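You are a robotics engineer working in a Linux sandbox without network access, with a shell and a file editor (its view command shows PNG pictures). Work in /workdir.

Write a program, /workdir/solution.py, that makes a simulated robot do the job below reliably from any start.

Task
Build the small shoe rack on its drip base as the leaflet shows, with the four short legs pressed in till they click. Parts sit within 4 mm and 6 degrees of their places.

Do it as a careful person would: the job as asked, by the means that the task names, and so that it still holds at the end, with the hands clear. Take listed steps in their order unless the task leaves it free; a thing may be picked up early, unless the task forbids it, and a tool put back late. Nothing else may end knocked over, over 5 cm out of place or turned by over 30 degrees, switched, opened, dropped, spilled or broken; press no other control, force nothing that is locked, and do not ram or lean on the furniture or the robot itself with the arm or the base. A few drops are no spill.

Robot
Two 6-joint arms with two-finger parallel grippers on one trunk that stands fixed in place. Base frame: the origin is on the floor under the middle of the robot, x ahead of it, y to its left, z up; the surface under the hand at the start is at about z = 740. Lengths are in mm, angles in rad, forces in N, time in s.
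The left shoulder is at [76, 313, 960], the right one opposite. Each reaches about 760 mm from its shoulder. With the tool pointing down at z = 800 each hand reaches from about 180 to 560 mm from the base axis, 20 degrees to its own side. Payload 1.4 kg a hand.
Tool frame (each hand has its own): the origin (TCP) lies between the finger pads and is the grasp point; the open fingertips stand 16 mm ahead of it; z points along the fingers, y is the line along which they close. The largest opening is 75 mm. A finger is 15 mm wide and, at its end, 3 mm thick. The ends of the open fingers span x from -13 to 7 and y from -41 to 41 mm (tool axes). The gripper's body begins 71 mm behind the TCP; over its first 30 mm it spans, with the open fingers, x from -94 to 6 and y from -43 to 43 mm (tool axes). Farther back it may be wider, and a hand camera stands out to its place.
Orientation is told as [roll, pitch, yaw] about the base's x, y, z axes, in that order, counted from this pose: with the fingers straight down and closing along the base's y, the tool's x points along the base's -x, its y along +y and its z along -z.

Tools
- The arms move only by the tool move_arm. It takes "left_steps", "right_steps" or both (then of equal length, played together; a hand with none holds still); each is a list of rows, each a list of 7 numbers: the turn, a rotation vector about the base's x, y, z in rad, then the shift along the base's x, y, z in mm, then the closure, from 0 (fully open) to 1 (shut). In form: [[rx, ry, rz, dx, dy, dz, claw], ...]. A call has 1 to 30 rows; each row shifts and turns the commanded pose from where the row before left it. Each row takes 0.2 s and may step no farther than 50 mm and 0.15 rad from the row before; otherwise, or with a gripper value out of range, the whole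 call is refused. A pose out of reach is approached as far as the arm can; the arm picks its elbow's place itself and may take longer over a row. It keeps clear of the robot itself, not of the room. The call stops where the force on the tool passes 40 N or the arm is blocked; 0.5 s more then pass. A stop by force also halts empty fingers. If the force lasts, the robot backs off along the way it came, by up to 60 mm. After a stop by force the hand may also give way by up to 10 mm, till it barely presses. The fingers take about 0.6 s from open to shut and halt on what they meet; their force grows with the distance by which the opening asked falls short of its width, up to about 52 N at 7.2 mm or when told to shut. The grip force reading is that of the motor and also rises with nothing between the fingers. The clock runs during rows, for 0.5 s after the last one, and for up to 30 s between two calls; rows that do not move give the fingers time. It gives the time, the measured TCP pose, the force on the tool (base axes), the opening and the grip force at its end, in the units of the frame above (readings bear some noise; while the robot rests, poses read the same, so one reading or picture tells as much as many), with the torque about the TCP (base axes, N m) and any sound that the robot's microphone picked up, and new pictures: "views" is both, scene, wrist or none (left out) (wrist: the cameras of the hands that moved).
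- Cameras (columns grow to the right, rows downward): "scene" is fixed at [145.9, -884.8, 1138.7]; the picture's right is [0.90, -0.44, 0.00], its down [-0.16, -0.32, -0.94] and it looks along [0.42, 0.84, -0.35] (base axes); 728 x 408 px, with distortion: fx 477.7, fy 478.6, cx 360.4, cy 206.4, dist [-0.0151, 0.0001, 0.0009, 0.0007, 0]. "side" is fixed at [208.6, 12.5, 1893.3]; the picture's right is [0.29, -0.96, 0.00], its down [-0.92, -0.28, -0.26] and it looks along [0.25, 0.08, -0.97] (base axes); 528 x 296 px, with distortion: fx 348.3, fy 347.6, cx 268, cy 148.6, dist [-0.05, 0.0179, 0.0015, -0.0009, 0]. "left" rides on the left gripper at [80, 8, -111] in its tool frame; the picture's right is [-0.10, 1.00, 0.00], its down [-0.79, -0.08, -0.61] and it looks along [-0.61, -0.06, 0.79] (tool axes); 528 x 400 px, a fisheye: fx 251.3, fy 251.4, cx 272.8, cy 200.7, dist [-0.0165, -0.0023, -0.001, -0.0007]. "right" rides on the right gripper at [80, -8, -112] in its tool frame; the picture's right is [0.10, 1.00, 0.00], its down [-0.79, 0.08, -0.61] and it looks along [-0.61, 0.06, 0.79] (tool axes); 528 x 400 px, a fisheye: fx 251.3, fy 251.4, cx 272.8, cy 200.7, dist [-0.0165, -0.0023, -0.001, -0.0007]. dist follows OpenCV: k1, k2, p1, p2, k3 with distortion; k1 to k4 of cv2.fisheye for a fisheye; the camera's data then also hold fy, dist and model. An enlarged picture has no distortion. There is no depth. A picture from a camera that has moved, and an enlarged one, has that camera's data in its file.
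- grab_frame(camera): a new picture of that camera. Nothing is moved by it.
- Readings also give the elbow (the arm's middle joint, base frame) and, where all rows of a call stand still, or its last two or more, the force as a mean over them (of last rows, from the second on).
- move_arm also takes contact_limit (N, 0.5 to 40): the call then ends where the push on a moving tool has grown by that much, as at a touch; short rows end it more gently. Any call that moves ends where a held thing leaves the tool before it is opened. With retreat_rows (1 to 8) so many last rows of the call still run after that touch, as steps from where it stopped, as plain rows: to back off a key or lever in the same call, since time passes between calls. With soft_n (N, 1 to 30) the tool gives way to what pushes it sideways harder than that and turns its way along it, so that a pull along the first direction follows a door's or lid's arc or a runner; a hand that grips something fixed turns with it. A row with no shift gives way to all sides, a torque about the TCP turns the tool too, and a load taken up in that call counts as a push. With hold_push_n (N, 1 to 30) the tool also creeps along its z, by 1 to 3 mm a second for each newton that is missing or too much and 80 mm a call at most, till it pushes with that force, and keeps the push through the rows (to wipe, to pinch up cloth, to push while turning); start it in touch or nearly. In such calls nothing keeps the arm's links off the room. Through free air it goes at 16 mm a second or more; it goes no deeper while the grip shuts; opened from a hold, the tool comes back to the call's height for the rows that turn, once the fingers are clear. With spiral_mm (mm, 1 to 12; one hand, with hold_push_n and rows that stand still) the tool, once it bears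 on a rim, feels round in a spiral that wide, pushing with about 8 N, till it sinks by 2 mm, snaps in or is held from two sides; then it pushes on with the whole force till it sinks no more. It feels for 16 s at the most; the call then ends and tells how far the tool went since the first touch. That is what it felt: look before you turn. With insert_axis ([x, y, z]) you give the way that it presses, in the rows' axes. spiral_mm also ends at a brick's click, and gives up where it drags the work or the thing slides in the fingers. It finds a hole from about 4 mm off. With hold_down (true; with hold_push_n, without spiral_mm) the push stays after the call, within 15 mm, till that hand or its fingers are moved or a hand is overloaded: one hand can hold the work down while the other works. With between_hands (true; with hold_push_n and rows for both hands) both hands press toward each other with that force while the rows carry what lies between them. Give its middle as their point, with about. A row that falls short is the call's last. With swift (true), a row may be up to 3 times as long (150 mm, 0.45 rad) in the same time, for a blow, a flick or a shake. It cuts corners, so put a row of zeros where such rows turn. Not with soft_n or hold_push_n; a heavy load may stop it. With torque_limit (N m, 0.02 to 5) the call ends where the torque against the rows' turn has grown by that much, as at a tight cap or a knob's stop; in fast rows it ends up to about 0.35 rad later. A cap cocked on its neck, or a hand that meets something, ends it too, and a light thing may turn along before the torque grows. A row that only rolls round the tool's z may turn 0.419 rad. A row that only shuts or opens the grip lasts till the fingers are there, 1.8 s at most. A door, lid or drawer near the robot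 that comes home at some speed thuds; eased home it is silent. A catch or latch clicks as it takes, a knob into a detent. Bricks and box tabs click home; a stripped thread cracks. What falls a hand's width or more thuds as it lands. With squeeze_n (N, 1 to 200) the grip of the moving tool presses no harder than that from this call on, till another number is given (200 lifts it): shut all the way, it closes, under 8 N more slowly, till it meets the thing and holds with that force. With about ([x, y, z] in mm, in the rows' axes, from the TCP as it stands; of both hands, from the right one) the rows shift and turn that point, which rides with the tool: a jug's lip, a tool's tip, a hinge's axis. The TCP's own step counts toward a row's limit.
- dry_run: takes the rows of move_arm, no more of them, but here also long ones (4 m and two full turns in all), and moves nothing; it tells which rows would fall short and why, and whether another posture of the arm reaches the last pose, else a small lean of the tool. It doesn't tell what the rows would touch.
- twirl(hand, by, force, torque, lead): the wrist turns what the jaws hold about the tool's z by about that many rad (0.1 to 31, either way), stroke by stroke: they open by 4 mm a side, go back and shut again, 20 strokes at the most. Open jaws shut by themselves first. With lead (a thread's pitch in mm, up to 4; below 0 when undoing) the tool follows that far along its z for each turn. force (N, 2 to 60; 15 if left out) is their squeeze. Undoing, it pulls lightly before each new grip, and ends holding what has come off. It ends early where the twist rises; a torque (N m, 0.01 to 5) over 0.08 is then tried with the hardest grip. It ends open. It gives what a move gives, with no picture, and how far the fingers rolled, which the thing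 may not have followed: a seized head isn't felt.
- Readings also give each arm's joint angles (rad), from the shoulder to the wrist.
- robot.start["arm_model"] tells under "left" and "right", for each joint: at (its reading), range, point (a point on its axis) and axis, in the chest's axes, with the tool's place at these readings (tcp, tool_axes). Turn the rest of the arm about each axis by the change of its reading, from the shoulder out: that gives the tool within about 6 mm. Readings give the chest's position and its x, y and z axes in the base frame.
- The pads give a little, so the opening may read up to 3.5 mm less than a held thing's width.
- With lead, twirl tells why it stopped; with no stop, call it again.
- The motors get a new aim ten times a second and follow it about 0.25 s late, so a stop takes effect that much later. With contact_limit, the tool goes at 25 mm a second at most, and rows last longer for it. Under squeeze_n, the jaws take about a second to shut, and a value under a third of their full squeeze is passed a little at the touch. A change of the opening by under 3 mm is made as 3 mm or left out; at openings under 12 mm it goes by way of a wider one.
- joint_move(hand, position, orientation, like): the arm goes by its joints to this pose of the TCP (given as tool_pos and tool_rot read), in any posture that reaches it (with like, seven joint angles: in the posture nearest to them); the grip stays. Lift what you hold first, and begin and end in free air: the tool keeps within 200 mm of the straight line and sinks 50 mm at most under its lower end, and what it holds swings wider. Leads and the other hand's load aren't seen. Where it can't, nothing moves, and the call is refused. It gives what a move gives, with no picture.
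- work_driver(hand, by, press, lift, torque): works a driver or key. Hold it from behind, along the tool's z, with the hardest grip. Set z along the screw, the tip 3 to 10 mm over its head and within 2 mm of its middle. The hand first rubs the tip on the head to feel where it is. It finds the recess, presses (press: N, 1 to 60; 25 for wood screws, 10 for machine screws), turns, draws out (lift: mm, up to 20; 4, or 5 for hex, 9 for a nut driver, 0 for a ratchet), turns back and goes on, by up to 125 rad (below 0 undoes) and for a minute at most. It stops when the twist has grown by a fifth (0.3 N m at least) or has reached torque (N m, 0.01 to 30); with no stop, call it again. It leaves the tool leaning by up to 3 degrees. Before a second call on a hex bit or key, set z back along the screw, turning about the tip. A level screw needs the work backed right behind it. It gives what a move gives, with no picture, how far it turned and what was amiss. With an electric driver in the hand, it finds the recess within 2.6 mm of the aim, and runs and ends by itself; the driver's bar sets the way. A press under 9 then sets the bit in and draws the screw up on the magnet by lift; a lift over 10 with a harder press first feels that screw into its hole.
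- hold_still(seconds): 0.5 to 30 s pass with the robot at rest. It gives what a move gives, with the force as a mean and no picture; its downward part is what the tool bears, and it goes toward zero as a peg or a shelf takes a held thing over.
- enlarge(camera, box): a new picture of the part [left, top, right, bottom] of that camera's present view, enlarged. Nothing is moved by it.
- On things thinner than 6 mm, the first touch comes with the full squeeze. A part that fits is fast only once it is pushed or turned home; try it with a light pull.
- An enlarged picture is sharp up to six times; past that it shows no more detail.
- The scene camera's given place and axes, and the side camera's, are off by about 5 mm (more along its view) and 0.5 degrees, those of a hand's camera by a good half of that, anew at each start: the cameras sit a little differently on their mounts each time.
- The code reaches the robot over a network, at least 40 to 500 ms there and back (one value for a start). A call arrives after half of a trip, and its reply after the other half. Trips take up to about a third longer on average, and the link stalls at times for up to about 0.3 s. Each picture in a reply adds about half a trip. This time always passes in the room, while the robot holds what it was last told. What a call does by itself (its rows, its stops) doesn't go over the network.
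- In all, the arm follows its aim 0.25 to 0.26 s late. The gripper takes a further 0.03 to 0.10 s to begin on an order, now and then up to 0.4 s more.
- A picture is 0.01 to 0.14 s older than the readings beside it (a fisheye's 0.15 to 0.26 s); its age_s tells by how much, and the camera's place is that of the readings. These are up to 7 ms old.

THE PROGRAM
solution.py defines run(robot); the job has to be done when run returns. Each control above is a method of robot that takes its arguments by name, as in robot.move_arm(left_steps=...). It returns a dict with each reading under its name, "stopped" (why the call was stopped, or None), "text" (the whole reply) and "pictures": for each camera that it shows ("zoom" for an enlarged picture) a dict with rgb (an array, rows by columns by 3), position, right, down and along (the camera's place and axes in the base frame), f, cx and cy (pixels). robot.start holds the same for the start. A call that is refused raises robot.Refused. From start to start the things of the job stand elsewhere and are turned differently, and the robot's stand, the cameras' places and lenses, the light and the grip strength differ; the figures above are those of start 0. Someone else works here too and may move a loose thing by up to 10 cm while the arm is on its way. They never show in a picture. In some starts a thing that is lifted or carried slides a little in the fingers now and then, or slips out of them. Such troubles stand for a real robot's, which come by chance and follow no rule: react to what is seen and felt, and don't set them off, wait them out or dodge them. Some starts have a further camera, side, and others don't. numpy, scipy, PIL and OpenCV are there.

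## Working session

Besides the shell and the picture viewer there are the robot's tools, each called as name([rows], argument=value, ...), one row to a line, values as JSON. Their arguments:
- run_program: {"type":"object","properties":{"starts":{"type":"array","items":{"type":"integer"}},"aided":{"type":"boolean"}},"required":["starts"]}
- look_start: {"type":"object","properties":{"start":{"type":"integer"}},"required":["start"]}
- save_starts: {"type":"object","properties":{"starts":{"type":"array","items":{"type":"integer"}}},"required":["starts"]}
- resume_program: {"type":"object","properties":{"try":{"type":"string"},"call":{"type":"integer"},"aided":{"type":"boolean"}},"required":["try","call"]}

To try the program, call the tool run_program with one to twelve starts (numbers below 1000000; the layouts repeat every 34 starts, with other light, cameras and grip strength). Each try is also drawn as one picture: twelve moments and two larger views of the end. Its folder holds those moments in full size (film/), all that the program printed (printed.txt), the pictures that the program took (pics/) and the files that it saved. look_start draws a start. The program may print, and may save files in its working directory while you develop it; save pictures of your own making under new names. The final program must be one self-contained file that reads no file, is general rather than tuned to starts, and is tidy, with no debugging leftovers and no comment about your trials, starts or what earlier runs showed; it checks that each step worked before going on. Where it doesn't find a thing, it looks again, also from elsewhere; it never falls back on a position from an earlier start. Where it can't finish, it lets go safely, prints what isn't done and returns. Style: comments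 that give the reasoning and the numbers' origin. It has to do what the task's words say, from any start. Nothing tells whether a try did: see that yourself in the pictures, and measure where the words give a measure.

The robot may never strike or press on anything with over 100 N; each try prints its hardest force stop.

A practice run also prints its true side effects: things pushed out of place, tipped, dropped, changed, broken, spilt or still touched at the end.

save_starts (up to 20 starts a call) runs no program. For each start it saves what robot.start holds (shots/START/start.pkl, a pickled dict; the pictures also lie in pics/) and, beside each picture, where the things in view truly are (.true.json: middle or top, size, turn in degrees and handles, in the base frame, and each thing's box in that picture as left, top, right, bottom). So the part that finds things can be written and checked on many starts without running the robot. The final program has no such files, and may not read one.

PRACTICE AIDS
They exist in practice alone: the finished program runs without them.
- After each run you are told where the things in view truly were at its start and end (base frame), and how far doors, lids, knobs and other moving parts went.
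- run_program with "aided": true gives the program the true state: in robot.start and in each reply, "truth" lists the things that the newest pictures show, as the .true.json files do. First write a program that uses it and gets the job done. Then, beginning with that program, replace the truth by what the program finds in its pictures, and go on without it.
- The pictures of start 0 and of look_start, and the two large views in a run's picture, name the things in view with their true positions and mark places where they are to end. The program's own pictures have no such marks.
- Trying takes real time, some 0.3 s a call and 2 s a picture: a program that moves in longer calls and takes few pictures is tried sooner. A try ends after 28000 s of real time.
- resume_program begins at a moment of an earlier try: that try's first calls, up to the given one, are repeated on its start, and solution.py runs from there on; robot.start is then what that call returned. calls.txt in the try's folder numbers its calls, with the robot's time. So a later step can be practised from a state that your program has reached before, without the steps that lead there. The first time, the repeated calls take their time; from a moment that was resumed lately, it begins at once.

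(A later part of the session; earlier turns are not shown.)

```bash
cd /workdir; cat src/a_geom.py src/b_shapes.py
```

```text
import contextlib
import functools
import itertools

import cv2
import numpy as np
from scipy.ndimage import map_coordinates
from scipy.sparse.csgraph import dijkstra
from scipy.spatial import ConvexHull
from scipy.spatial.distance import cdist
from scipy.spatial.transform import Rotation

# ------------------------------------------------------------------------------------------------
# Poses: 4 x 4 matrices, in mm and rad. A twist is a small change: [shift, turn] in a thing's axes.
# ------------------------------------------------------------------------------------------------
DEG = np.pi / 180
EX, EY, EZ = np.eye(3)
DOWN = np.diag([-1.0, 1.0, -1.0])  # the tool's axes with the fingers straight down
TABLE = 740.0                      # height of the table top, from the robot's description


def rot_x(a):
    return np.array([[1, 0, 0], [0, np.cos(a), -np.sin(a)], [0, np.sin(a), np.cos(a)]])


def rot_y(a):
    return np.array([[np.cos(a), 0, np.sin(a)], [0, 1, 0], [-np.sin(a), 0, np.cos(a)]])


def rot_z(a):
    return np.array([[np.cos(a), -np.sin(a), 0], [np.sin(a), np.cos(a), 0], [0, 0, 1]])


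def turn(vector):
    return Rotation.from_rotvec(np.array(vector, float)).as_matrix()


def turn_vector(R):
    return Rotation.from_matrix(R).as_rotvec()


def pose(R=None, p=None):
    T = np.eye(4)
    if R is not None:
        T[:3, :3] = R
    if p is not None:
        T[:3, 3] = p
    return T


def shift(x, y, z):
    return pose(p=[x, y, z])


def on_table(x, y, yaw):
    return pose(rot_z(yaw), [x, y, TABLE])


def inv(T):
    return pose(T[:3, :3].T, -T[:3, :3].T @ T[:3, 3])


def apply(T, points):
    return np.asarray(points, float) @ T[:3, :3].T + T[:3, 3]


def placed(poses, balls):
    """Balls (x, y, z, radius) given in a thing's axes, in the robot's axes for each of a stack of its poses."""
    middles = balls[:, :3] @ poses[:, :3, :3].transpose(0, 2, 1) + poses[:, None, :3, 3]
    return np.concatenate([middles, np.broadcast_to(balls[:, 3:], middles.shape[:2] + (1,))], 2)


def twist(v):
    return pose(turn(v[3:]), v[:3])


def untwist(T):
    return np.r_[T[:3, 3], turn_vector(T[:3, :3])]


def moved(T, v):
    """Poses shifted by v[:3] and turned by v[3:] about their own origins, both in the robot's axes."""
    T = T.copy()
    T[..., :3, :3] = turn(v[..., 3:]) @ T[..., :3, :3]
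    T[..., :3, 3] += v[..., :3]
    return T


def way(A, B):
    """The v for which moved(A, v) is B."""
    return np.r_[B[:3, 3] - A[:3, 3], turn_vector(B[:3, :3] @ A[:3, :3].T)]


def stations(A, B, n):
    """n poses on the straight way from A to B; the last is B."""
    return moved(np.tile(A, (n, 1, 1)), np.arange(1, n + 1)[:, None] / n * way(A, B))


def raised(T, height):
    return shift(0, 0, height) @ T


def norm(v):
    return np.sqrt(np.einsum("...i,...i", v, v))


def unit(v):
    v = np.asarray(v, float)
    return v / (norm(v)[..., None] + 1e-12)


def yaw_of(T):
    return np.arctan2(T[1, 0], T[0, 0])


def wrap(a, period=2 * np.pi):
    return (a + period / 2) % period - period / 2


def spread(x, y, z, rx, ry, rz):
    """Standard deviations of a twist, given in mm and degrees. A zero holds that part fixed."""
    return np.array([x, y, z, rx * DEG, ry * DEG, rz * DEG])


def aim(yaw, tilt, roll=0.0):
    """Tool axes: the fingers lean by tilt toward the heading yaw, and by roll across it."""
    return rot_z(yaw) @ rot_y(-tilt) @ rot_x(roll) @ DOWN


# ------------------------------------------------------------------------------------------------
# The arm. Link lengths and ranges are those of robot.start["arm_model"]. Joint order here: yaw,
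# shoulder, elbow, wrist pitch, wrist yaw, roll, with the same signs on both arms.
# ------------------------------------------------------------------------------------------------
SIDE = {"left": 1, "right": -1}
UPPER_ARM, FOREARM, FOREARM_RISE = 264.0, np.hypot(245, 60), np.arctan2(60, 245)
JOINT_AXES = 2, 1, 1, 1, 0, 2
JOINT_LOW = np.array([-2.58, -1.536, FOREARM_RISE + 0.25, -1.536, -1.536, -2.059])  # elbow kept bent
JOINT_HIGH = np.array([2.58, 2.059, 3.054, 1.536, 1.536, 2.059])


def arm_foot(side):
    return np.array([60.0, 300.0 * SIDE[side], 960.0])


def arm_frames(q, side):
    """Frames of the six joints and, last, of the tool, for one set of joint angles or a stack."""
    places = arm_foot(side), [20, 0, 0], [0, 0, UPPER_ARM], [245, 0, 60], [0, 0, -74], [0, 0, 0]
    angles, links = q - np.array([0, 0, 1, 1, 0, 0]) * np.pi / 2, []
    for k, (place, axis) in enumerate(zip(places, JOINT_AXES)):
        link, i, j = np.tile(shift(*place), angles.shape[:-1] + (1, 1)), (axis + 1) % 3, (axis + 2) % 3
        link[..., i, i] = link[..., j, j] = np.cos(angles[..., k])
        link[..., j, i], link[..., i, j] = np.sin(angles[..., k]), -np.sin(angles[..., k])
        links.append(link)
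    return list(itertools.accumulate(links + [pose(DOWN, [-44, 0, -166.3])], np.matmul))


def jacobian(frames):
    """The tool's shift and turn (rows) for one rad of each joint (columns)."""
    axes = np.stack([F[..., :3, k] for F, k in zip(frames, JOINT_AXES)], -1)
    levers = np.stack([frames[-1][..., :3, 3] - F[..., :3, 3] for F in frames[:6]], -1)
    return np.concatenate([np.cross(axes, levers, axis=-2), axes], -2)


def forward(q, side):
    return arm_frames(q, side)[-1]


def inverse(T, side):
    """Joint angles for one tool pose or a stack of them. Out of reach, the elbow comes out straight."""
    x, z = T[..., :3, 0], T[..., :3, 2]
    wrist = T[..., :3, 3] - 166.3 * z - 44 * x - arm_foot(side)
    yaw = np.arctan2(wrist[..., 1], wrist[..., 0])
    c, s = np.cos(yaw), np.sin(yaw)
    z_out, z_across = c * z[..., 0] + s * z[..., 1], c * z[..., 1] - s * z[..., 0]
    x_out, x_across = c * x[..., 0] + s * x[..., 1], c * x[..., 1] - s * x[..., 0]
    wrist_yaw = np.arcsin(np.clip(z_across, -1, 1))
    pitch = np.arctan2(-z_out, -z[..., 2])
    cp, sp = np.cos(pitch), np.sin(pitch)
    roll = np.arctan2(-np.cos(wrist_yaw) * x_across - np.sin(wrist_yaw) * (sp * x_out + cp * x[..., 2]),
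                      sp * x[..., 2] - cp * x_out)
    out, up = np.hypot(wrist[..., 0], wrist[..., 1]) - 20 + 74 * sp, wrist[..., 2] + 74 * cp
    bend = np.arccos(np.clip((out**2 + up**2 - UPPER_ARM**2 - FOREARM**2) / (2 * UPPER_ARM * FOREARM), -1, 1))
    shoulder = np.arctan2(out, up) - np.arctan2(FOREARM * np.sin(bend), UPPER_ARM + FOREARM * np.cos(bend))
    elbow = bend + FOREARM_RISE
    return np.stack([yaw, shoulder, elbow, pitch + np.pi - shoulder - elbow, wrist_yaw, roll], -1)


def read_pose(reply, side):
    roll, pitch, yaw = reply[side + "_tool_rot"]
    return pose(rot_z(yaw) @ rot_y(pitch) @ rot_x(roll) @ DOWN, reply[side + "_tool_pos"])


# ------------------------------------------------------------------------------------------------
# Shapes. Overall sizes are the parts' stated ones; the details were measured in enlarged pictures.
# ------------------------------------------------------------------------------------------------
SOCKET_X, SOCKET_Y = 155.0, 70.0   # sockets of the base, from its middle; bars and handles span 2 x 70
BOSS_TOP = 28.0
LEG, POST, PEG_R = 60.0, 130.0, 6.0
BAR_HEIGHT, POCKET_FLOOR, POCKET_PITCH = 44.0, 24.0, 40.0
ROD, ROD_R = 317.0, 5.0
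NOTCHES = np.array([shift(x, 0, 23) for x in np.linspace(-95, 95, 6)])  # where the rods lie on their rest
HOOP_TOP, HOOP_R, HOOP_BEND, HOOP_PEG = 67.0, 7.3, 20.0, 24.0
HOLDER_TOP, HOLDER_FLOOR = 22.0, 6.0
HOLDER_ROWS = {"leg": -90.0, "post": 90.0, "handle": (-35.0, 30.0)}


def pierces(low, high, rays, reach):
    """Whether rays from the origin enter the boxes from low to high within that reach."""
    enter = 0
    for k in range(3):
        a, b = low[..., k] / rays[..., k], high[..., k] / rays[..., k]
        enter, reach = np.maximum(enter, np.minimum(a, b)), np.minimum(reach, np.maximum(a, b))
    return enter < reach


class Shape:
    """A thing as sample points on its edges (to fit pictures) and as solids (to hide and to hit).

    A sample holds: place, direction of the edge, radius (0 for a sharp edge; else the place lies on
    the axis of a tube and the sign picks one of its two outlines), length in mm, weight.
    """

    def __init__(self):
        self.edges, self.tubes, self.boxes = np.zeros((0, 9)), np.zeros((0, 7)), np.zeros((0, 2, 3))

    def _add(self, places, directions, radius, length, weight):
        n = len(places)
        rows = np.c_[places, np.broadcast_to(directions, (n, 3)), np.tile([radius, length, weight], (n, 1))]
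        self.edges = np.r_[self.edges, rows]

    def line(self, a, b, n, weight=1.0, radius=0.0):
        a, b = np.array(a, float), np.array(b, float)
        self._add(a + np.outer((np.arange(n) + 0.5) / n, b - a), unit(b - a), radius, norm(b - a) / n, weight)

    def ring(self, middle, radius, n, weight=1.0, axes=(EX, EY)):
        t = np.arange(n) * 2 * np.pi / n
        self._add(np.array(middle) + radius * np.c_[np.cos(t), np.sin(t)] @ axes,
                  np.c_[-np.sin(t), np.cos(t)] @ axes, 0, 2 * np.pi * radius / n, weight)

    def tube(self, a, b, radius, n, weight=1.0, short=0.0):
        """The solid ends `short` before b, so that it doesn't hide the mouth of a socket there."""
        for sign in (1, -1):
            self.line(a, b, n, weight, sign * radius)
        self.tubes = np.r_[self.tubes, [np.r_[a, b - short * unit(np.subtract(b, a)), radius]]]

    def box(self, a, b):
        self.boxes = np.r_[self.boxes, [[np.minimum(a, b), np.maximum(a, b)]]]

    def finish(self, balls=()):
        """Adds the bounds, and balls (x, y, z, radius) that stand for the thing while it is carried."""
        ends = self.tubes[:, :6].reshape(-1, 2, 3)
        pad = self.tubes[:, None, 6:] * np.sqrt(1 - unit(ends[:, 1:] - ends[:, :1]) ** 2)
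        corners = np.r_[ends - pad, ends + pad, self.boxes].reshape(-1, 3)
        self.low, self.high = corners.min(0), corners.max(0)
        self.balls = np.array([np.r_[a + (b - a) * along / norm(b - a), r] for (a, b), r in zip(ends, self.tubes[:, 6])
                               for along in np.linspace(min(r, norm(b - a) / 2), max(norm(b - a) - r, norm(b - a) / 2),
                                                        1 + int(norm(b - a) / 12))] + list(balls))
        return self

    def outline(self, eye):
        """The samples' places as seen from eye: a tube's outline depends on the line of sight."""
        place, along, radius = self.edges[:, :3], self.edges[:, 3:6], self.edges[:, 6:7]
        out = eye - place
        out -= along * (out * along).sum(1, keepdims=True)
        sine = np.minimum(abs(radius) / (norm(out)[:, None] + 1e-9), 1)
        out = unit(out)
        return place + abs(radius) * sine * out + radius * np.sqrt(1 - sine**2) * np.cross(along, out)

    def hides(self, eye, points, skin=0.3):
        """Which points lie behind the solids, shrunk by skin so that they don't hide their own edges."""
        hidden = np.zeros(len(points), bool)
        reach, rays = norm(points - eye) - 0.8, unit(points - eye) + 1e-9
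        near = pierces(self.low - eye, self.high - eye, rays, reach)
        if not near.any():
            return hidden
        reach, rays = reach[near, None], rays[near]
        hit = pierces(self.boxes[:, 0] + skin - eye, self.boxes[:, 1] - skin - eye, rays[:, None], reach).any(1)
        axis, start = self.tubes[:, 3:6] - self.tubes[:, :3], eye - self.tubes[:, :3]
        length, axis = norm(axis), unit(axis)
        height, slope = (start * axis).sum(1), rays @ axis.T
        A, B = 1 - slope**2 + 1e-9, rays @ start.T - height * slope
        root = B * B - A * ((start**2).sum(1) - height**2 - (self.tubes[:, 6] - skin) ** 2)
        root = np.sqrt(np.maximum(root, 0))
        a, b = (skin - height) / slope, (length - skin - height) / slope
        enter, leave = np.maximum((-B - root) / A, np.minimum(a, b)), np.minimum((root - B) / A, np.maximum(a, b))
        hidden[near] = hit | (np.maximum(enter, 0) < np.minimum(leave, reach)).any(1)
        return hidden

    def distance(self, points):
        """Distance of each point from the solids; below zero inside."""
        q = np.maximum(self.boxes[:, 0] - points[:, None], points[:, None] - self.boxes[:, 1])
        to_boxes = norm(np.maximum(q, 0)) + np.minimum(q.max(2), 0)
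        axis, start = self.tubes[:, 3:6] - self.tubes[:, :3], points[:, None] - self.tubes[:, :3]
        length, height = norm(axis), (start * unit(axis)).sum(2)
        out = np.sqrt(np.maximum((start**2).sum(2) - height**2, 0)) - self.tubes[:, 6]
        over = np.maximum(-height, height - length)
        to_tubes = np.hypot(np.maximum(out, 0), np.maximum(over, 0)) + np.minimum(np.maximum(out, over), 0)
        return np.c_[to_boxes, to_tubes].min(1)


def base_shape(rim=14.0, wall=5.0, floor=8.0, inset=0.4, boss=12.0, hole=6.3, cone=7.9, sink=1.2):
    """Origin under the middle, x along the long side."""
    s, X, Y = Shape(), 180 - inset, 95 - inset
    s.box([-X, -Y, 0], [X, Y, floor])
    for k in (-1, 1):
        s.box([-X, k * Y, 0], [X, k * (Y - wall), rim - 1])
        s.box([k * X, -Y, 0], [k * (X - wall), Y, rim - 1])
        for d, z, weight in ((0, inset, 1), (0, rim, 1), (wall, rim, 0.3)):
            s.line([d - X, k * (Y - d), z], [X - d, k * (Y - d), z], 44, weight)
            s.line([k * (X - d), d - Y, z], [k * (X - d), Y - d, z], 26, weight)
        for y in (-SOCKET_Y, SOCKET_Y):
            x = k * SOCKET_X
            s.tube([x, y, floor], [x, y, BOSS_TOP], boss, 5, 0.6, short=3)
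            s.ring([x, y, BOSS_TOP], boss, 20, 0.8)
            s.ring([x, y, BOSS_TOP], cone, 14, 0.3)
            s.ring([x, y, BOSS_TOP - sink], hole, 14)
    return s.finish()


def bar_shape(tube=11.0, half=11.0, end=62.0, under=12.3, teeth=36.5, wall_top=35.0, wall=-5.7, gap=5.4,
              hole=6.6, sink=2.8, cone=9.3):
    """Origin under the middle, y along the bar; the three pockets open toward +x."""
    s, floor = Shape(), POCKET_FLOOR
    for y in (-SOCKET_Y, SOCKET_Y):
        s.tube([0, y, 0], [0, y, BAR_HEIGHT], tube, 12, short=4)
        s.ring([0, y, 0], tube, 20)
        s.ring([0, y, BAR_HEIGHT], tube, 20)
        s.ring([0, y, BAR_HEIGHT], cone, 14, 0.2)
        s.ring([0, y, BAR_HEIGHT - sink], hole, 14, 0.8)
    s.box([-half, -end, under], [half, end, floor])
    s.box([-half, -end, floor], [wall, end, wall_top])
    for x, z in ((half, under), (-half, under), (-half, wall_top)):
        s.line([x, -end, z], [x, end, z], 26)
    sides = [-end]
    for y in (-POCKET_PITCH, 0, POCKET_PITCH):
        sides += [y - gap, y + gap]
        for x, z in ((half, floor), (wall, wall_top)):
            s.line([x, y - gap, z], [x, y + gap, z], 3, 0.6)
        for k in (-gap, gap):
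            s.line([half, y + k, floor], [half, y + k, teeth - 2], 3, 0.5)
            s.line([half, y + k, teeth - 2], [wall, y + k, teeth - 2], 4, 0.5)
    sides.append(end)
    for a, b in zip(sides[::2], sides[1::2]):  # the teeth between the pockets, with 2 mm chamfers
        s.box([wall, a, floor], [half, b, teeth - 2])
        s.box([wall, a + 2, floor], [half, b - 2, teeth])
        s.line([half, a + 2, teeth], [half, b - 2, teeth], 5)
    return s.finish([[0, y, floor, 13] for y in np.linspace(-52, 52, 9)])


def peg_shape(length):
    """A leg or a post: origin at the lower end, z along it. Its ends have 1 mm chamfers."""
    s = Shape()
    s.tube([0, 0, 0.5], [0, 0, length - 0.5], PEG_R, int(length / 3))
    for z in (0.5, length - 0.5):
        s.ring([0, 0, z], PEG_R - 0.1, 16, 2)
    return s.finish()


def rod_shape():
    """Origin in the middle, y along it."""
    s = Shape()
    s.tube([0, -ROD / 2, 0], [0, ROD / 2, 0], ROD_R, 50)
    for k in (-1, 1):
        s.ring([0, k * (ROD / 2 - 0.4), 0], ROD_R - 0.1, 18, 3, axes=(EX, EZ))
    return s.finish()


def handle_shape():
    """Origin midway between the lower ends of its two pegs, y along the grip."""
    s, t = Shape(), np.linspace(0, np.pi / 2, 7)
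    for k in (-1, 1):
        y = k * SOCKET_Y
        s.tube([0, y, 0.5], [0, y, HOOP_PEG], PEG_R, 8)
        s.ring([0, y, 0.5], PEG_R - 0.1, 14)
        s.ring([0, y, HOOP_PEG], HOOP_R, 10, 0.3)
        s.tube([0, y, HOOP_PEG], [0, y, HOOP_TOP - HOOP_BEND], HOOP_R, 7)
        bend = np.c_[0 * t, y - k * HOOP_BEND * (1 - np.cos(t)), HOOP_TOP - HOOP_BEND * (1 - np.sin(t))]
        for a, b in zip(bend, bend[1:]):
            s.tube(a, b, HOOP_R, 1)
    s.tube([0, HOOP_BEND - SOCKET_Y, HOOP_TOP], [0, SOCKET_Y - HOOP_BEND, HOOP_TOP], HOOP_R, 24)
    return s.finish()


def holder_shape(X=115.0, Y=95.0):
    """The wooden block with legs, handles and posts. Origin under the middle, +x toward the posts."""
    s = Shape()
    s.box([-X, -Y, 0], [X, Y, HOLDER_TOP])
    for k in (-1, 1):
        for z, weight in ((0, 0.4), (HOLDER_TOP, 0.8)):
            s.line([-X, k * Y, z], [X, k * Y, z], 30, weight)
            s.line([k * X, -Y, z], [k * X, Y, z], 26, weight)
    return s.finish()


def card_shape(left=310.3, right=-109.7, low=-46.0, high=256.0, w=64.8, h=34.0):
    """The leaflet's A3 card, facing -x. The origin is the middle of its dark picture, 2 w wide and 2 h high."""
    s = Shape()
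    s.box([0, right, low], [10, left, high])
    for y, z, n in (((left, right), (low, high), 30), ((w, -w), (-h, h), 14)):
        for k in (0, 1):
            s.line([0, y[k], z[0]], [0, y[k], z[1]], n, 0.6)
            s.line([0, y[0], z[k]], [0, y[1], z[k]], n, 0.6)
    return s.finish()


def block_shape(*boxes):
    """Room that the hands keep out of; it has no edges to fit."""
    s = Shape()
    for low, high in boxes:
        s.box(low, high)
    return s.finish()


# One finger as cross-sections in the tool's axes: z, least x, most x, thickness from the pad outward.
FINGER = np.array([[16.5, -1.8, 5.2, 3.45], [0, -17.5, 5.5, 6.2], [-11, -24.1, 6, 7.7], [-20, -29.7, 6, 11.35],
                   [-40, -43.4, 6, 19.7], [-55, -68, 6, 25.5], [-63, -88, 6, 28]])
# The camera in the tool's axes, as the start's pictures report it.
MOUNT = {"left": pose(turn([-0.4965, -0.5477, 1.6016]), [80.0, 7.8, -111.8]),
         "right": pose(turn([-0.5336, -0.4839, 1.4154]), [80.0, -7.8, -111.8])}


def finger_sections(z):
    return [np.interp(-z, -FINGER[:, 0], FINGER[:, k]) for k in (1, 2, 3)]


class HandShape(Shape):
    """The gripper at a given opening, in the tool's axes. Its edges are the fingers' outlines."""

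    def __init__(self, opening):
        super().__init__()
        self.half = opening / 2
        for k in (-1, 1):
            z, back, front, thick = FINGER[:5].T
            outer, inner = np.c_[front, k * (self.half + thick), z], np.c_[back, k * self.half + 0 * z, z]
            for chain in (outer, inner):
                for a, b in zip(chain, chain[1:]):
                    self.line(a, b, int(norm(b - a) / 2))
            self.line(outer[0], outer[0] * [1, 0, 1] + [0, k * self.half, 0], 4, 3)

    def hides(self, eye, points, skin=1.5):
        """Rays are tried against the cross-sections, grown by skin, and against the body behind them."""
        z = np.r_[np.arange(17.5, -62, -3.5), -64, -72, -82, -94, -104]
        back, front, thick = finger_sections(z)
        share = (z - eye[2]) / (points[:, 2:] - eye[2] + 1e-9)
        x, y = eye[0] + share * (points[:, :1] - eye[0]), abs(eye[1] + share * (points[:, 1:2] - eye[1]))
        finger = (x > back - skin) & (y > self.half - skin) & (y < self.half + thick + skin)
        body = (z < -63) & (x > -96) & (y < max(self.half + 30, 48))
        return ((finger | body) & (x < front + skin) & (share > 0) & (share < 1)).any(1)


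class Balls:
    """An arm as the other arm's camera sees it."""

    def __init__(self, balls):
        self.middles, self.radii = balls[:, :3], balls[:, 3] + 2.5  # closes the gaps between the balls

    def hides(self, eye, points):
        along = unit(points - eye) @ (self.middles - eye).T
        beside = ((self.middles - eye) ** 2).sum(1) - along**2
        return ((beside < self.radii**2) & (along > 0) & (along < norm(points - eye)[:, None] + self.radii)).any(1)


def hand_balls(opening):
    """The fingers, the gripper's body, the camera on its stick and the wrist as balls: x, y, z, radius."""
    balls = []
    for z in (13.5, 8, 2, -5, -13, -22, -33, -45, -56):
        back, front, thick = finger_sections(z)
        r = max(thick / 2, 3.0)
        for x in np.linspace(back + r, front - r, 2 if z > 0 else 3):
            balls += [[x, k * (opening + thick) / 2, z, r] for k in (-1, 1)]
    balls += [[-78, k * (opening / 2 + 14), -60, 13] for k in (-1, 1)]
    balls += [[x, y, -80, 19] for x in (-78, -44, -10) for y in (-32, 0, 32)]
    balls += [[x, 0, -122, 8] for x in (10, 30, 50, 66)] + [[87, k * 5, -120, 18] for k in (-1, 1)]
    return np.array(balls + [[-44, 0, -122, 38], [-44, 0, -166, 44]], float)


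UPPER_ARM_BALLS = np.array([[0, 0, 0, 55], [0, 0, 70, 42], [0, 0, 130, 42], [0, 0, 195, 42]], float)
FOREARM_BALLS = np.array([[0, 0, 0, 52], [60, 0, 55, 42], [120, 0, 60, 40], [180, 0, 60, 40], [245, 0, 60, 50]], float)
WRIST_BALLS = np.array([[46, 0, -74, 38], [78, 0, -74, 39], [42, 0, -30, 36]], float)  # the motor that stands out there
LINKS = len(UPPER_ARM_BALLS) + len(FOREARM_BALLS) + len(WRIST_BALLS)
SHAPES = {"base": base_shape(), "bar": bar_shape(), "leg": peg_shape(LEG), "post": peg_shape(POST),
          "rod": rod_shape(), "handle": handle_shape(), "holder": holder_shape(), "card": card_shape(),
          "rack": block_shape(([-180, -95, 0], [180, 95, 280])),  # the room that it takes up in the end
          "leaflet": block_shape(([-20, -110, 0], [185, 310, 5])),  # the foot on which the card leans back
          # the rods' rest: two notched cross-bars on a spine, with y along the rods
          "rest": block_shape(([-116, 98, 0], [116, 122, 19]), ([-116, -122, 0], [116, -98, 19]),
                              ([-12, -110, 0], [12, 110, 8]))}
WIDTH = {"base": 24.0, "bar": 22.0, "leg": 12.0, "post": 12.0, "rod": 10.0, "handle": 14.6}  # where they are gripped
```

```bash
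cd /workdir; sed -n 1,300p src/c_vision.py
```

```text
# ------------------------------------------------------------------------------------------------
# Seeing: the shapes' edges are fitted to the pictures' edges.
# ------------------------------------------------------------------------------------------------
ODDS = 0.7  # what a sample with the wrong stuff beside it costs; one on an edge earns 1
TRUST = 0.3  # neighbouring samples err alike, so each counts as this much of a measurement good to 1 px


class Body:
    """A thing with a pose in its parent's axes (in the robot's, with no parent).

    Fits move `rel`, held toward `home` by the standard deviations in `sigma`.
    """

    def __init__(self, kind, shape=None, parent=None, rel=None, sigma=None):
        self.kind, self.shape, self.facing = kind, shape, [0.0]  # for a bar, the evidence for each way round
        self.put(parent, np.eye(4) if rel is None else rel, np.zeros(6) if sigma is None else sigma)

    def put(self, parent, rel, sigma):
        self.parent, self.rel, self.home, self.sigma = parent, rel.copy(), rel.copy(), sigma

    @property
    def pose(self):
        return self.rel if self.parent is None else self.parent.pose @ self.rel

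    def chain(self):
        return [self] + ([] if self.parent is None else self.parent.chain())

    def corners(self):
        return apply(self.pose, list(itertools.product(*zip(self.shape.low, self.shape.high))))


def hidden(eye, points, bodies):
    result = np.zeros(len(points), bool)
    for body in bodies:
        back = inv(body.pose)
        result[~result] = body.shape.hides(apply(back, eye), apply(back, points[~result]))
    return result


def ramp(x, zero, one):
    return np.clip((x - zero) / (one - zero), 0, 1)


def tones(image):
    """Brightness and coolness (blue over red) of each pixel, as logarithms: light and colour cast only add to them."""
    colour = np.log(image + 6)
    return colour.mean(2), colour[..., 2] - colour[..., 0]


def wood_tones(picture):
    """The tones of the table in a camera. It is 0.45 warmer than the gripper, which fills the picture's foot."""
    bright, cool = tones(cv2.blur(picture["rgb"].astype(np.float32), (3, 3)))
    black, neutral = (np.median(tone[345:398, 225:320]) for tone in (bright, cool))
    wood = bright[(cool < neutral - 0.35) & (bright > black)]
    return np.median(wood) if len(wood) > 3000 else black + 0.8, neutral - 0.45


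class View:
    """One picture and the body that stands for its camera. `screens` gives the bodies that may hide things
    from it, and `known` the outline (a convex hull) of the part of the table on which all things are known."""
    NOISE = 1.2   # grey levels per pixel: weaker slopes are the camera's noise
    GRAIN = 3.0   # and on wood, so much more is its grain
    CLEAR = 4.0   # a slope of this size counts as half a sure edge

    def __init__(self, picture, eye, screens=list, known=list):
        self.lens, self.eye, self.screens, self.known = picture, eye, screens, known
        self.image = cv2.GaussianBlur(picture["rgb"].astype(np.float32), (0, 0), 0.7)
        self.bright, self.cool = (tone - np.float32(wood) for tone, wood in zip(tones(self.image), eye.wood))
        # +1 on wood, -1 on all else, 0 where that can't be told: wood in shade looks like its mirror image in
        # the black parts' sides, and where the picture is burnt out it has no colour.
        warm = 2 * ramp(self.cool + 0.1 * ramp(self.bright, -0.6, -1.1), 0.28, 0.12) - 1
        self.wood = np.clip(warm, ramp(self.image[..., 0], 235, 250) - 1, ramp(self.bright, -0.65, -0.25))
        self.model, self.bend = picture.get("model"), np.r_[picture.get("dist", [])[::-1], 1]
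        self.focal = np.array([picture["f"], picture.get("fy", picture["f"])])
        self.middle = np.array([picture["cx"], picture["cy"]])
        self.size = np.array(self.image.shape[1::-1])
        self.maps = {}

    def pixels(self, c):
        """Pixel places of points given in the camera's axes."""
        if self.model == "fisheye":
            off = np.hypot(c[..., 0], c[..., 1]) + 1e-9
            angle = np.arctan2(off, c[..., 2])
            flat = c[..., :2] * (angle * np.polyval(self.bend, angle**2) / off)[..., None]
        else:
            flat = c[..., :2] / np.maximum(c[..., 2:], 1e-3)
        return flat * self.focal + self.middle

    def rays(self, pixels):
        flat = (pixels - self.middle) / self.focal
        if self.model != "fisheye":
            return unit(np.c_[flat, np.ones(len(flat))])
        angle = bent = norm(flat) + 1e-9
        for _ in range(5):
            angle = bent / np.polyval(self.bend, angle**2)
        return np.c_[flat * (np.sin(angle) / bent)[:, None], np.cos(angle)]

    def shows(self, c, pixels, border=3):
        inside = ((pixels > border) & (pixels < self.size - 1 - border)).all(-1) & (c[..., 2] > 10)
        if self.model == "fisheye":  # outside about 1.03 focal lengths the picture is black
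            inside &= norm((pixels - self.middle) / self.focal) < 1.02
        return inside

    def sees(self, points, but=()):
        """Which of these points the picture shows. The bodies in `but` count as clear."""
        eye = self.eye.pose
        c = apply(inv(eye), points)
        seen = self.shows(c, self.pixels(c))
        seen[seen] = ~hidden(eye[:3, 3], points[seen], [b for b in self.screens() if b not in but])
        return seen

    def table_points(self, pixels):
        """Where the pixels' rays meet the table top, or else points far out along them."""
        eye = self.eye.pose
        rays = self.rays(pixels) @ eye[:3, :3].T
        return eye[:3, 3] + rays * (eye[2, 3] - TABLE - 1) / np.maximum(-rays[:, 2:], 0.02)

    def expected(self, pixels):
        """+1 where the bare table should show, -1 where a thing that can't look like wood should, else 0."""
        points, screens, known = self.table_points(pixels), self.screens(), self.known()
        plain = [b for b in screens if b.kind in ("base", "bar", "handle", "card")]
        sure = ~hidden(self.eye.pose[:3, 3], points, [b for b in screens if b not in plain])
        result = np.zeros(len(points))
        if len(known):
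            result[sure] = (np.c_[points[sure, :2], np.ones(sure.sum())] @ known.T).max(1) < 0
        result[np.flatnonzero(sure)[hidden(self.eye.pose[:3, 3], points[sure], plain)]] = -1
        return result

    def edges_across(self, pixels, normals, sides, reach):
        """Offsets (px) and sureness of the clearest edges along each normal that have the expected stuff on
        their two sides, and for each whole offset how much the stuff there is at odds with that."""
        steps = np.arange(-reach - 3, reach + 4)[None, :, None]
        line = (pixels[:, None] + steps * normals[:, None]).astype(np.float32)
        along = (normals[:, ::-1] * [-1, 1])[:, None].astype(np.float32)
        colour = sum(cv2.remap(self.image, line + k * along, None, cv2.INTER_LINEAR, borderMode=cv2.BORDER_REPLICATE)
                     for k in (-2, -1, 0, 1, 2)) / 5
        wood = cv2.remap(self.wood, line, None, cv2.INTER_LINEAR)
        odds = np.maximum(np.maximum(-sides[:, :1] * wood[:, :-6], -sides[:, 1:] * wood[:, 6:]), 0)
        slope = norm(colour[:, 3:-1] - colour[:, 1:-3]) / 2
        a, b, c = slope[:, :-2], slope[:, 1:-1], slope[:, 2:]
        noise = self.NOISE + self.GRAIN * np.maximum(np.minimum(wood[:, :-6], wood[:, 6:]), 0)
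        peak = np.where((b >= a) & (b > c), np.maximum(b - noise, 0), 0)
        sure = peak / (peak + self.CLEAR) * (1 - 0.85 * odds)
        offset = np.arange(-reach, reach + 1) + 0.5 * (a - c) / np.minimum(a - 2 * b + c, -1e-6)
        best = np.argsort(-sure, 1)[:, :3 + reach // 5]
        sure = np.take_along_axis(sure, best, 1)
        return np.take_along_axis(offset, best, 1) * (sure > 0), sure, odds

    def edge_score(self, pixels, normals, sides, blur):
        """How much of an edge across these normals, with these sides, lies within about `blur` px of these places."""
        if blur not in self.maps:
            gx, gy = (cv2.Sobel(self.image, -1, *d, scale=1 / 8) for d in ((1, 0), (0, 1)))
            xx, xy, yy = (gx * gx).sum(2), (gx * gy).sum(2), (gy * gy).sum(2)
            noise = self.NOISE + self.GRAIN * np.maximum(cv2.erode(self.wood, np.ones((5, 5))), 0)
            way, slope = 0.5 * np.arctan2(2 * xy, xx - yy), np.maximum(np.sqrt(xx + yy) - noise, 0)
            sure = slope / (slope + 2 * self.CLEAR)
            disc = cv2.getStructuringElement(cv2.MORPH_ELLIPSE, (2 * (blur // 2) + 1,) * 2)
            self.maps[blur] = np.array([cv2.GaussianBlur(cv2.dilate(
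                sure * np.maximum(np.cos(2 * (way - k * np.pi / 8)), 0) ** 4, disc), (0, 0), blur / 2)
                for k in range(8)], np.float32)
        way = np.round(np.arctan2(normals[..., 1], normals[..., 0]) * 8 / np.pi).astype(int) % 8
        at, *beside = (np.clip(pixels + 0.5 + k * normals, 0, self.size - 1).astype(int) for k in (0, -4, 4))
        odds = np.maximum(*(-side * self.wood[p[..., 1], p[..., 0]] for side, p in zip(sides.T, beside)))
        return self.maps[blur][way, at[..., 1], at[..., 0]] - 0.4 * np.maximum(odds, 0)


class Samples:
    """The edge samples of some bodies that a view should show, with all hidden ones left out."""

    def __init__(self, view, bodies):
        self.view, self.bodies = view, bodies
        eye, parts = view.eye.pose, []
        for body in bodies:
            T = body.pose
            place = body.shape.outline(apply(inv(T), eye[:3, 3]))
            # Little shows of a part in the other hand, but that little is what the look is for.
            stress = 2 if body.chain()[-1].kind == "hand" and body.chain()[-1] is not view.eye.parent else 1
            parts.append(np.c_[apply(T, place), body.shape.edges[:, 3:6] @ T[:3, :3].T, place,
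                               body.shape.edges[:, 7:] * [1, stress], np.full(len(place), len(parts))])
        rows = np.concatenate(parts)
        rows = rows[view.sees(rows[:, :3])]
        c = apply(inv(eye), rows[:, :3])
        self.owner, self.pixels = rows[:, 11].astype(int), view.pixels(c)
        self.parts = [(bodies[k], rows[self.owner == k, 6:9]) for k in np.unique(self.owner)]
        along = (view.pixels(c + 0.05 * rows[:, 3:6] @ eye[:3, :3]) - self.pixels) / 0.05
        # Offsets are counted in steps across the edge: a pixel, or half a millimetre, to which the shapes hold.
        step = np.clip(0.5 * view.focal[0] / norm(c), 1, 2.5)[:, None]
        self.normals = unit(along)[:, ::-1] * [-1, 1] * step
        self.across = self.normals / step**2
        self.sides = view.expected((self.pixels[:, None] + [[-3], [3]] * self.normals[:, None]).reshape(-1, 2)).reshape(-1, 2)
        # Samples closer together than 5 px see the same piece of edge and share its weight. Amid many edges,
        # meeting one says less.
        crowd = np.minimum(3 * self.edges(self.pixels, 15)[1], 1).sum(1) if len(rows) else 1
        self.weight = rows[:, 10] * np.minimum(norm(along) * rows[:, 9] / 5, 1) / np.maximum(crowd / 2.5, 1)

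    def edges(self, pixels, reach, keep=slice(None)):
        return self.view.edges_across(pixels[keep], self.normals[keep], self.sides[keep], reach)

    def places(self):
        """The samples' places as the bodies are now: in the room, in the camera's axes and in the picture."""
        world = np.concatenate([apply(body.pose, part) for body, part in self.parts])
        c = apply(inv(self.view.eye.pose), world)
        return world, c, self.view.pixels(c)

    def motion(self, free):
        """Pixel places now, and their change with the twists of the free bodies (n x 2 x 6 each)."""
        world, c, pixels = self.places()
        by_shift = (self.view.pixels(c + 0.01 * self.view.eye.pose[:3, None, :3]) - pixels).transpose(1, 2, 0) / 0.01
        by_turn, blocks = np.cross(world[:, None], by_shift), []
        for body in free:
            T = body.pose
            rides = np.array([body in b.chain() for b in self.bodies], float)[self.owner]
            sign = (rides - (body in self.view.eye.chain()))[:, None, None]
            blocks.append(sign * body.sigma * np.concatenate(
                [by_shift @ T[:3, :3], by_turn @ T[:3, :3] + by_shift @ np.cross(T[:3, 3], T[:3, :3].T).T], 2))
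        return pixels, np.concatenate(blocks, 2)


def strain(free):
    """How far the bodies lie from their homes, in standard deviations."""
    return np.concatenate([untwist(inv(b.home) @ b.rel) / np.where(b.sigma > 0, b.sigma, np.inf) for b in free])


def nudge(free, step):
    for body, part in zip(free, step.reshape(-1, 6)):
        body.rel = body.rel @ twist(part * body.sigma)


def refine(sets, free, reach, widths):
    """Gauss-Newton steps that draw each sample to the edges near it, with a shrinking catch width (px).

    Returns the information matrix of the free twists, in units of their standard deviations.
    """
    found = []
    for s in sets:
        pixels = s.places()[2]
        found.append((pixels, *s.edges(pixels, reach)[:2]))
    for width in widths:
        H, g = np.eye(6 * len(free)), -strain(free)
        for s, (start, offset, sure) in zip(sets, found):
            pixels, J = s.motion(free)
            J = (J * s.across[:, :, None]).sum(1)
            miss = offset - ((pixels - start) * s.across).sum(1)[:, None]
            pull = sure * np.exp(-0.5 * (miss / width) ** 2)
            total = pull.sum(1) + 0.05
            weight = TRUST * s.weight * pull.max(1) / max(width, 1.0)
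            H += J.T @ (J * weight[:, None])
            g += J.T @ (weight * (pull * miss).sum(1) / total)
        nudge(free, np.linalg.solve(H, g))
    return H


def agreement(sets, within=1.0):
    """For each body: the weight of its samples that lie on an edge, and the weight of all of them."""
    result = {}
    for s in sets:
        offset, sure, odds = s.edges(s.places()[2], 2)
        hit = ((np.minimum(3 * sure, 1) * np.exp(-0.5 * (offset / within) ** 2)).max(1) - ODDS * odds[:, 2]) * s.weight
        both = np.stack([np.bincount(s.owner, part, len(s.bodies)) for part in (hit, s.weight)], 1)
        for k, body in enumerate(s.bodies):
            result[body] = result.get(body, 0) + both[k]
    return result


def tally(views, bodies):
    """The weight of all the bodies' samples that lie on an edge, and the weight of all of them."""
    return sum(agreement(samples(views, bodies)).values(), np.zeros(2))


def search(samples, free, tries=3, blur=3, limit=3.0):
    """Starting points for a fit: the best places on a grid over the three ways in which the free
    bodies, within `limit` standard deviations, move the samples the most."""
    pixels, J = samples.motion(free)
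    keep = np.argsort(-samples.weight * np.random.default_rng(0).random(len(pixels)))[:350]
    pixels, J, normals, sides, weight = (part[keep] for part in (pixels, J, samples.normals, samples.sides, samples.weight))
    across = (J * unit(normals)[:, :, None]).sum(1) * np.sqrt(weight / weight.sum())[:, None]
    size, ways = np.linalg.svd(across, full_matrices=False)[1:]
    counts = np.minimum(np.ceil(limit * size[:3] / (0.6 * blur)), [20, 16, 6]).astype(int)
    grid = np.array(list(itertools.product(*(np.linspace(-limit, limit, 2 * n + 1) * (n > 0) for n in counts))))
    grid = grid[norm(grid) <= limit * 1.1]
    moves = (J @ ways[:3].T).astype(np.float32)
    score = np.concatenate([
        samples.view.edge_score(pixels + np.einsum("nij,gj->gni", moves, part), normals, sides, blur) @ weight
        for part in np.array_split(grid, 1 + len(grid) // 1000)])
    score -= 0.015 * (grid**2).sum(1) * abs(score.max())
    starts = []
    for _ in range(min(tries, len(grid))):
        best = grid[score.argmax()]
        starts.append(best @ ways[:3])
        score[norm((grid - best) * size[:3]) < 1.5 * blur] = -np.inf
    return starts


def surprise(strains):
    """What it costs a fit to lie so far from the homes. Now and then a thing is far off, so it grows slowly."""
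    return 10 * np.log1p((strains.reshape(strains.shape[:-1] + (-1, 6)) ** 2).sum(-1) / 6).sum(-1)


def scatter(sets, free, catch, keep_best, count=160):
```

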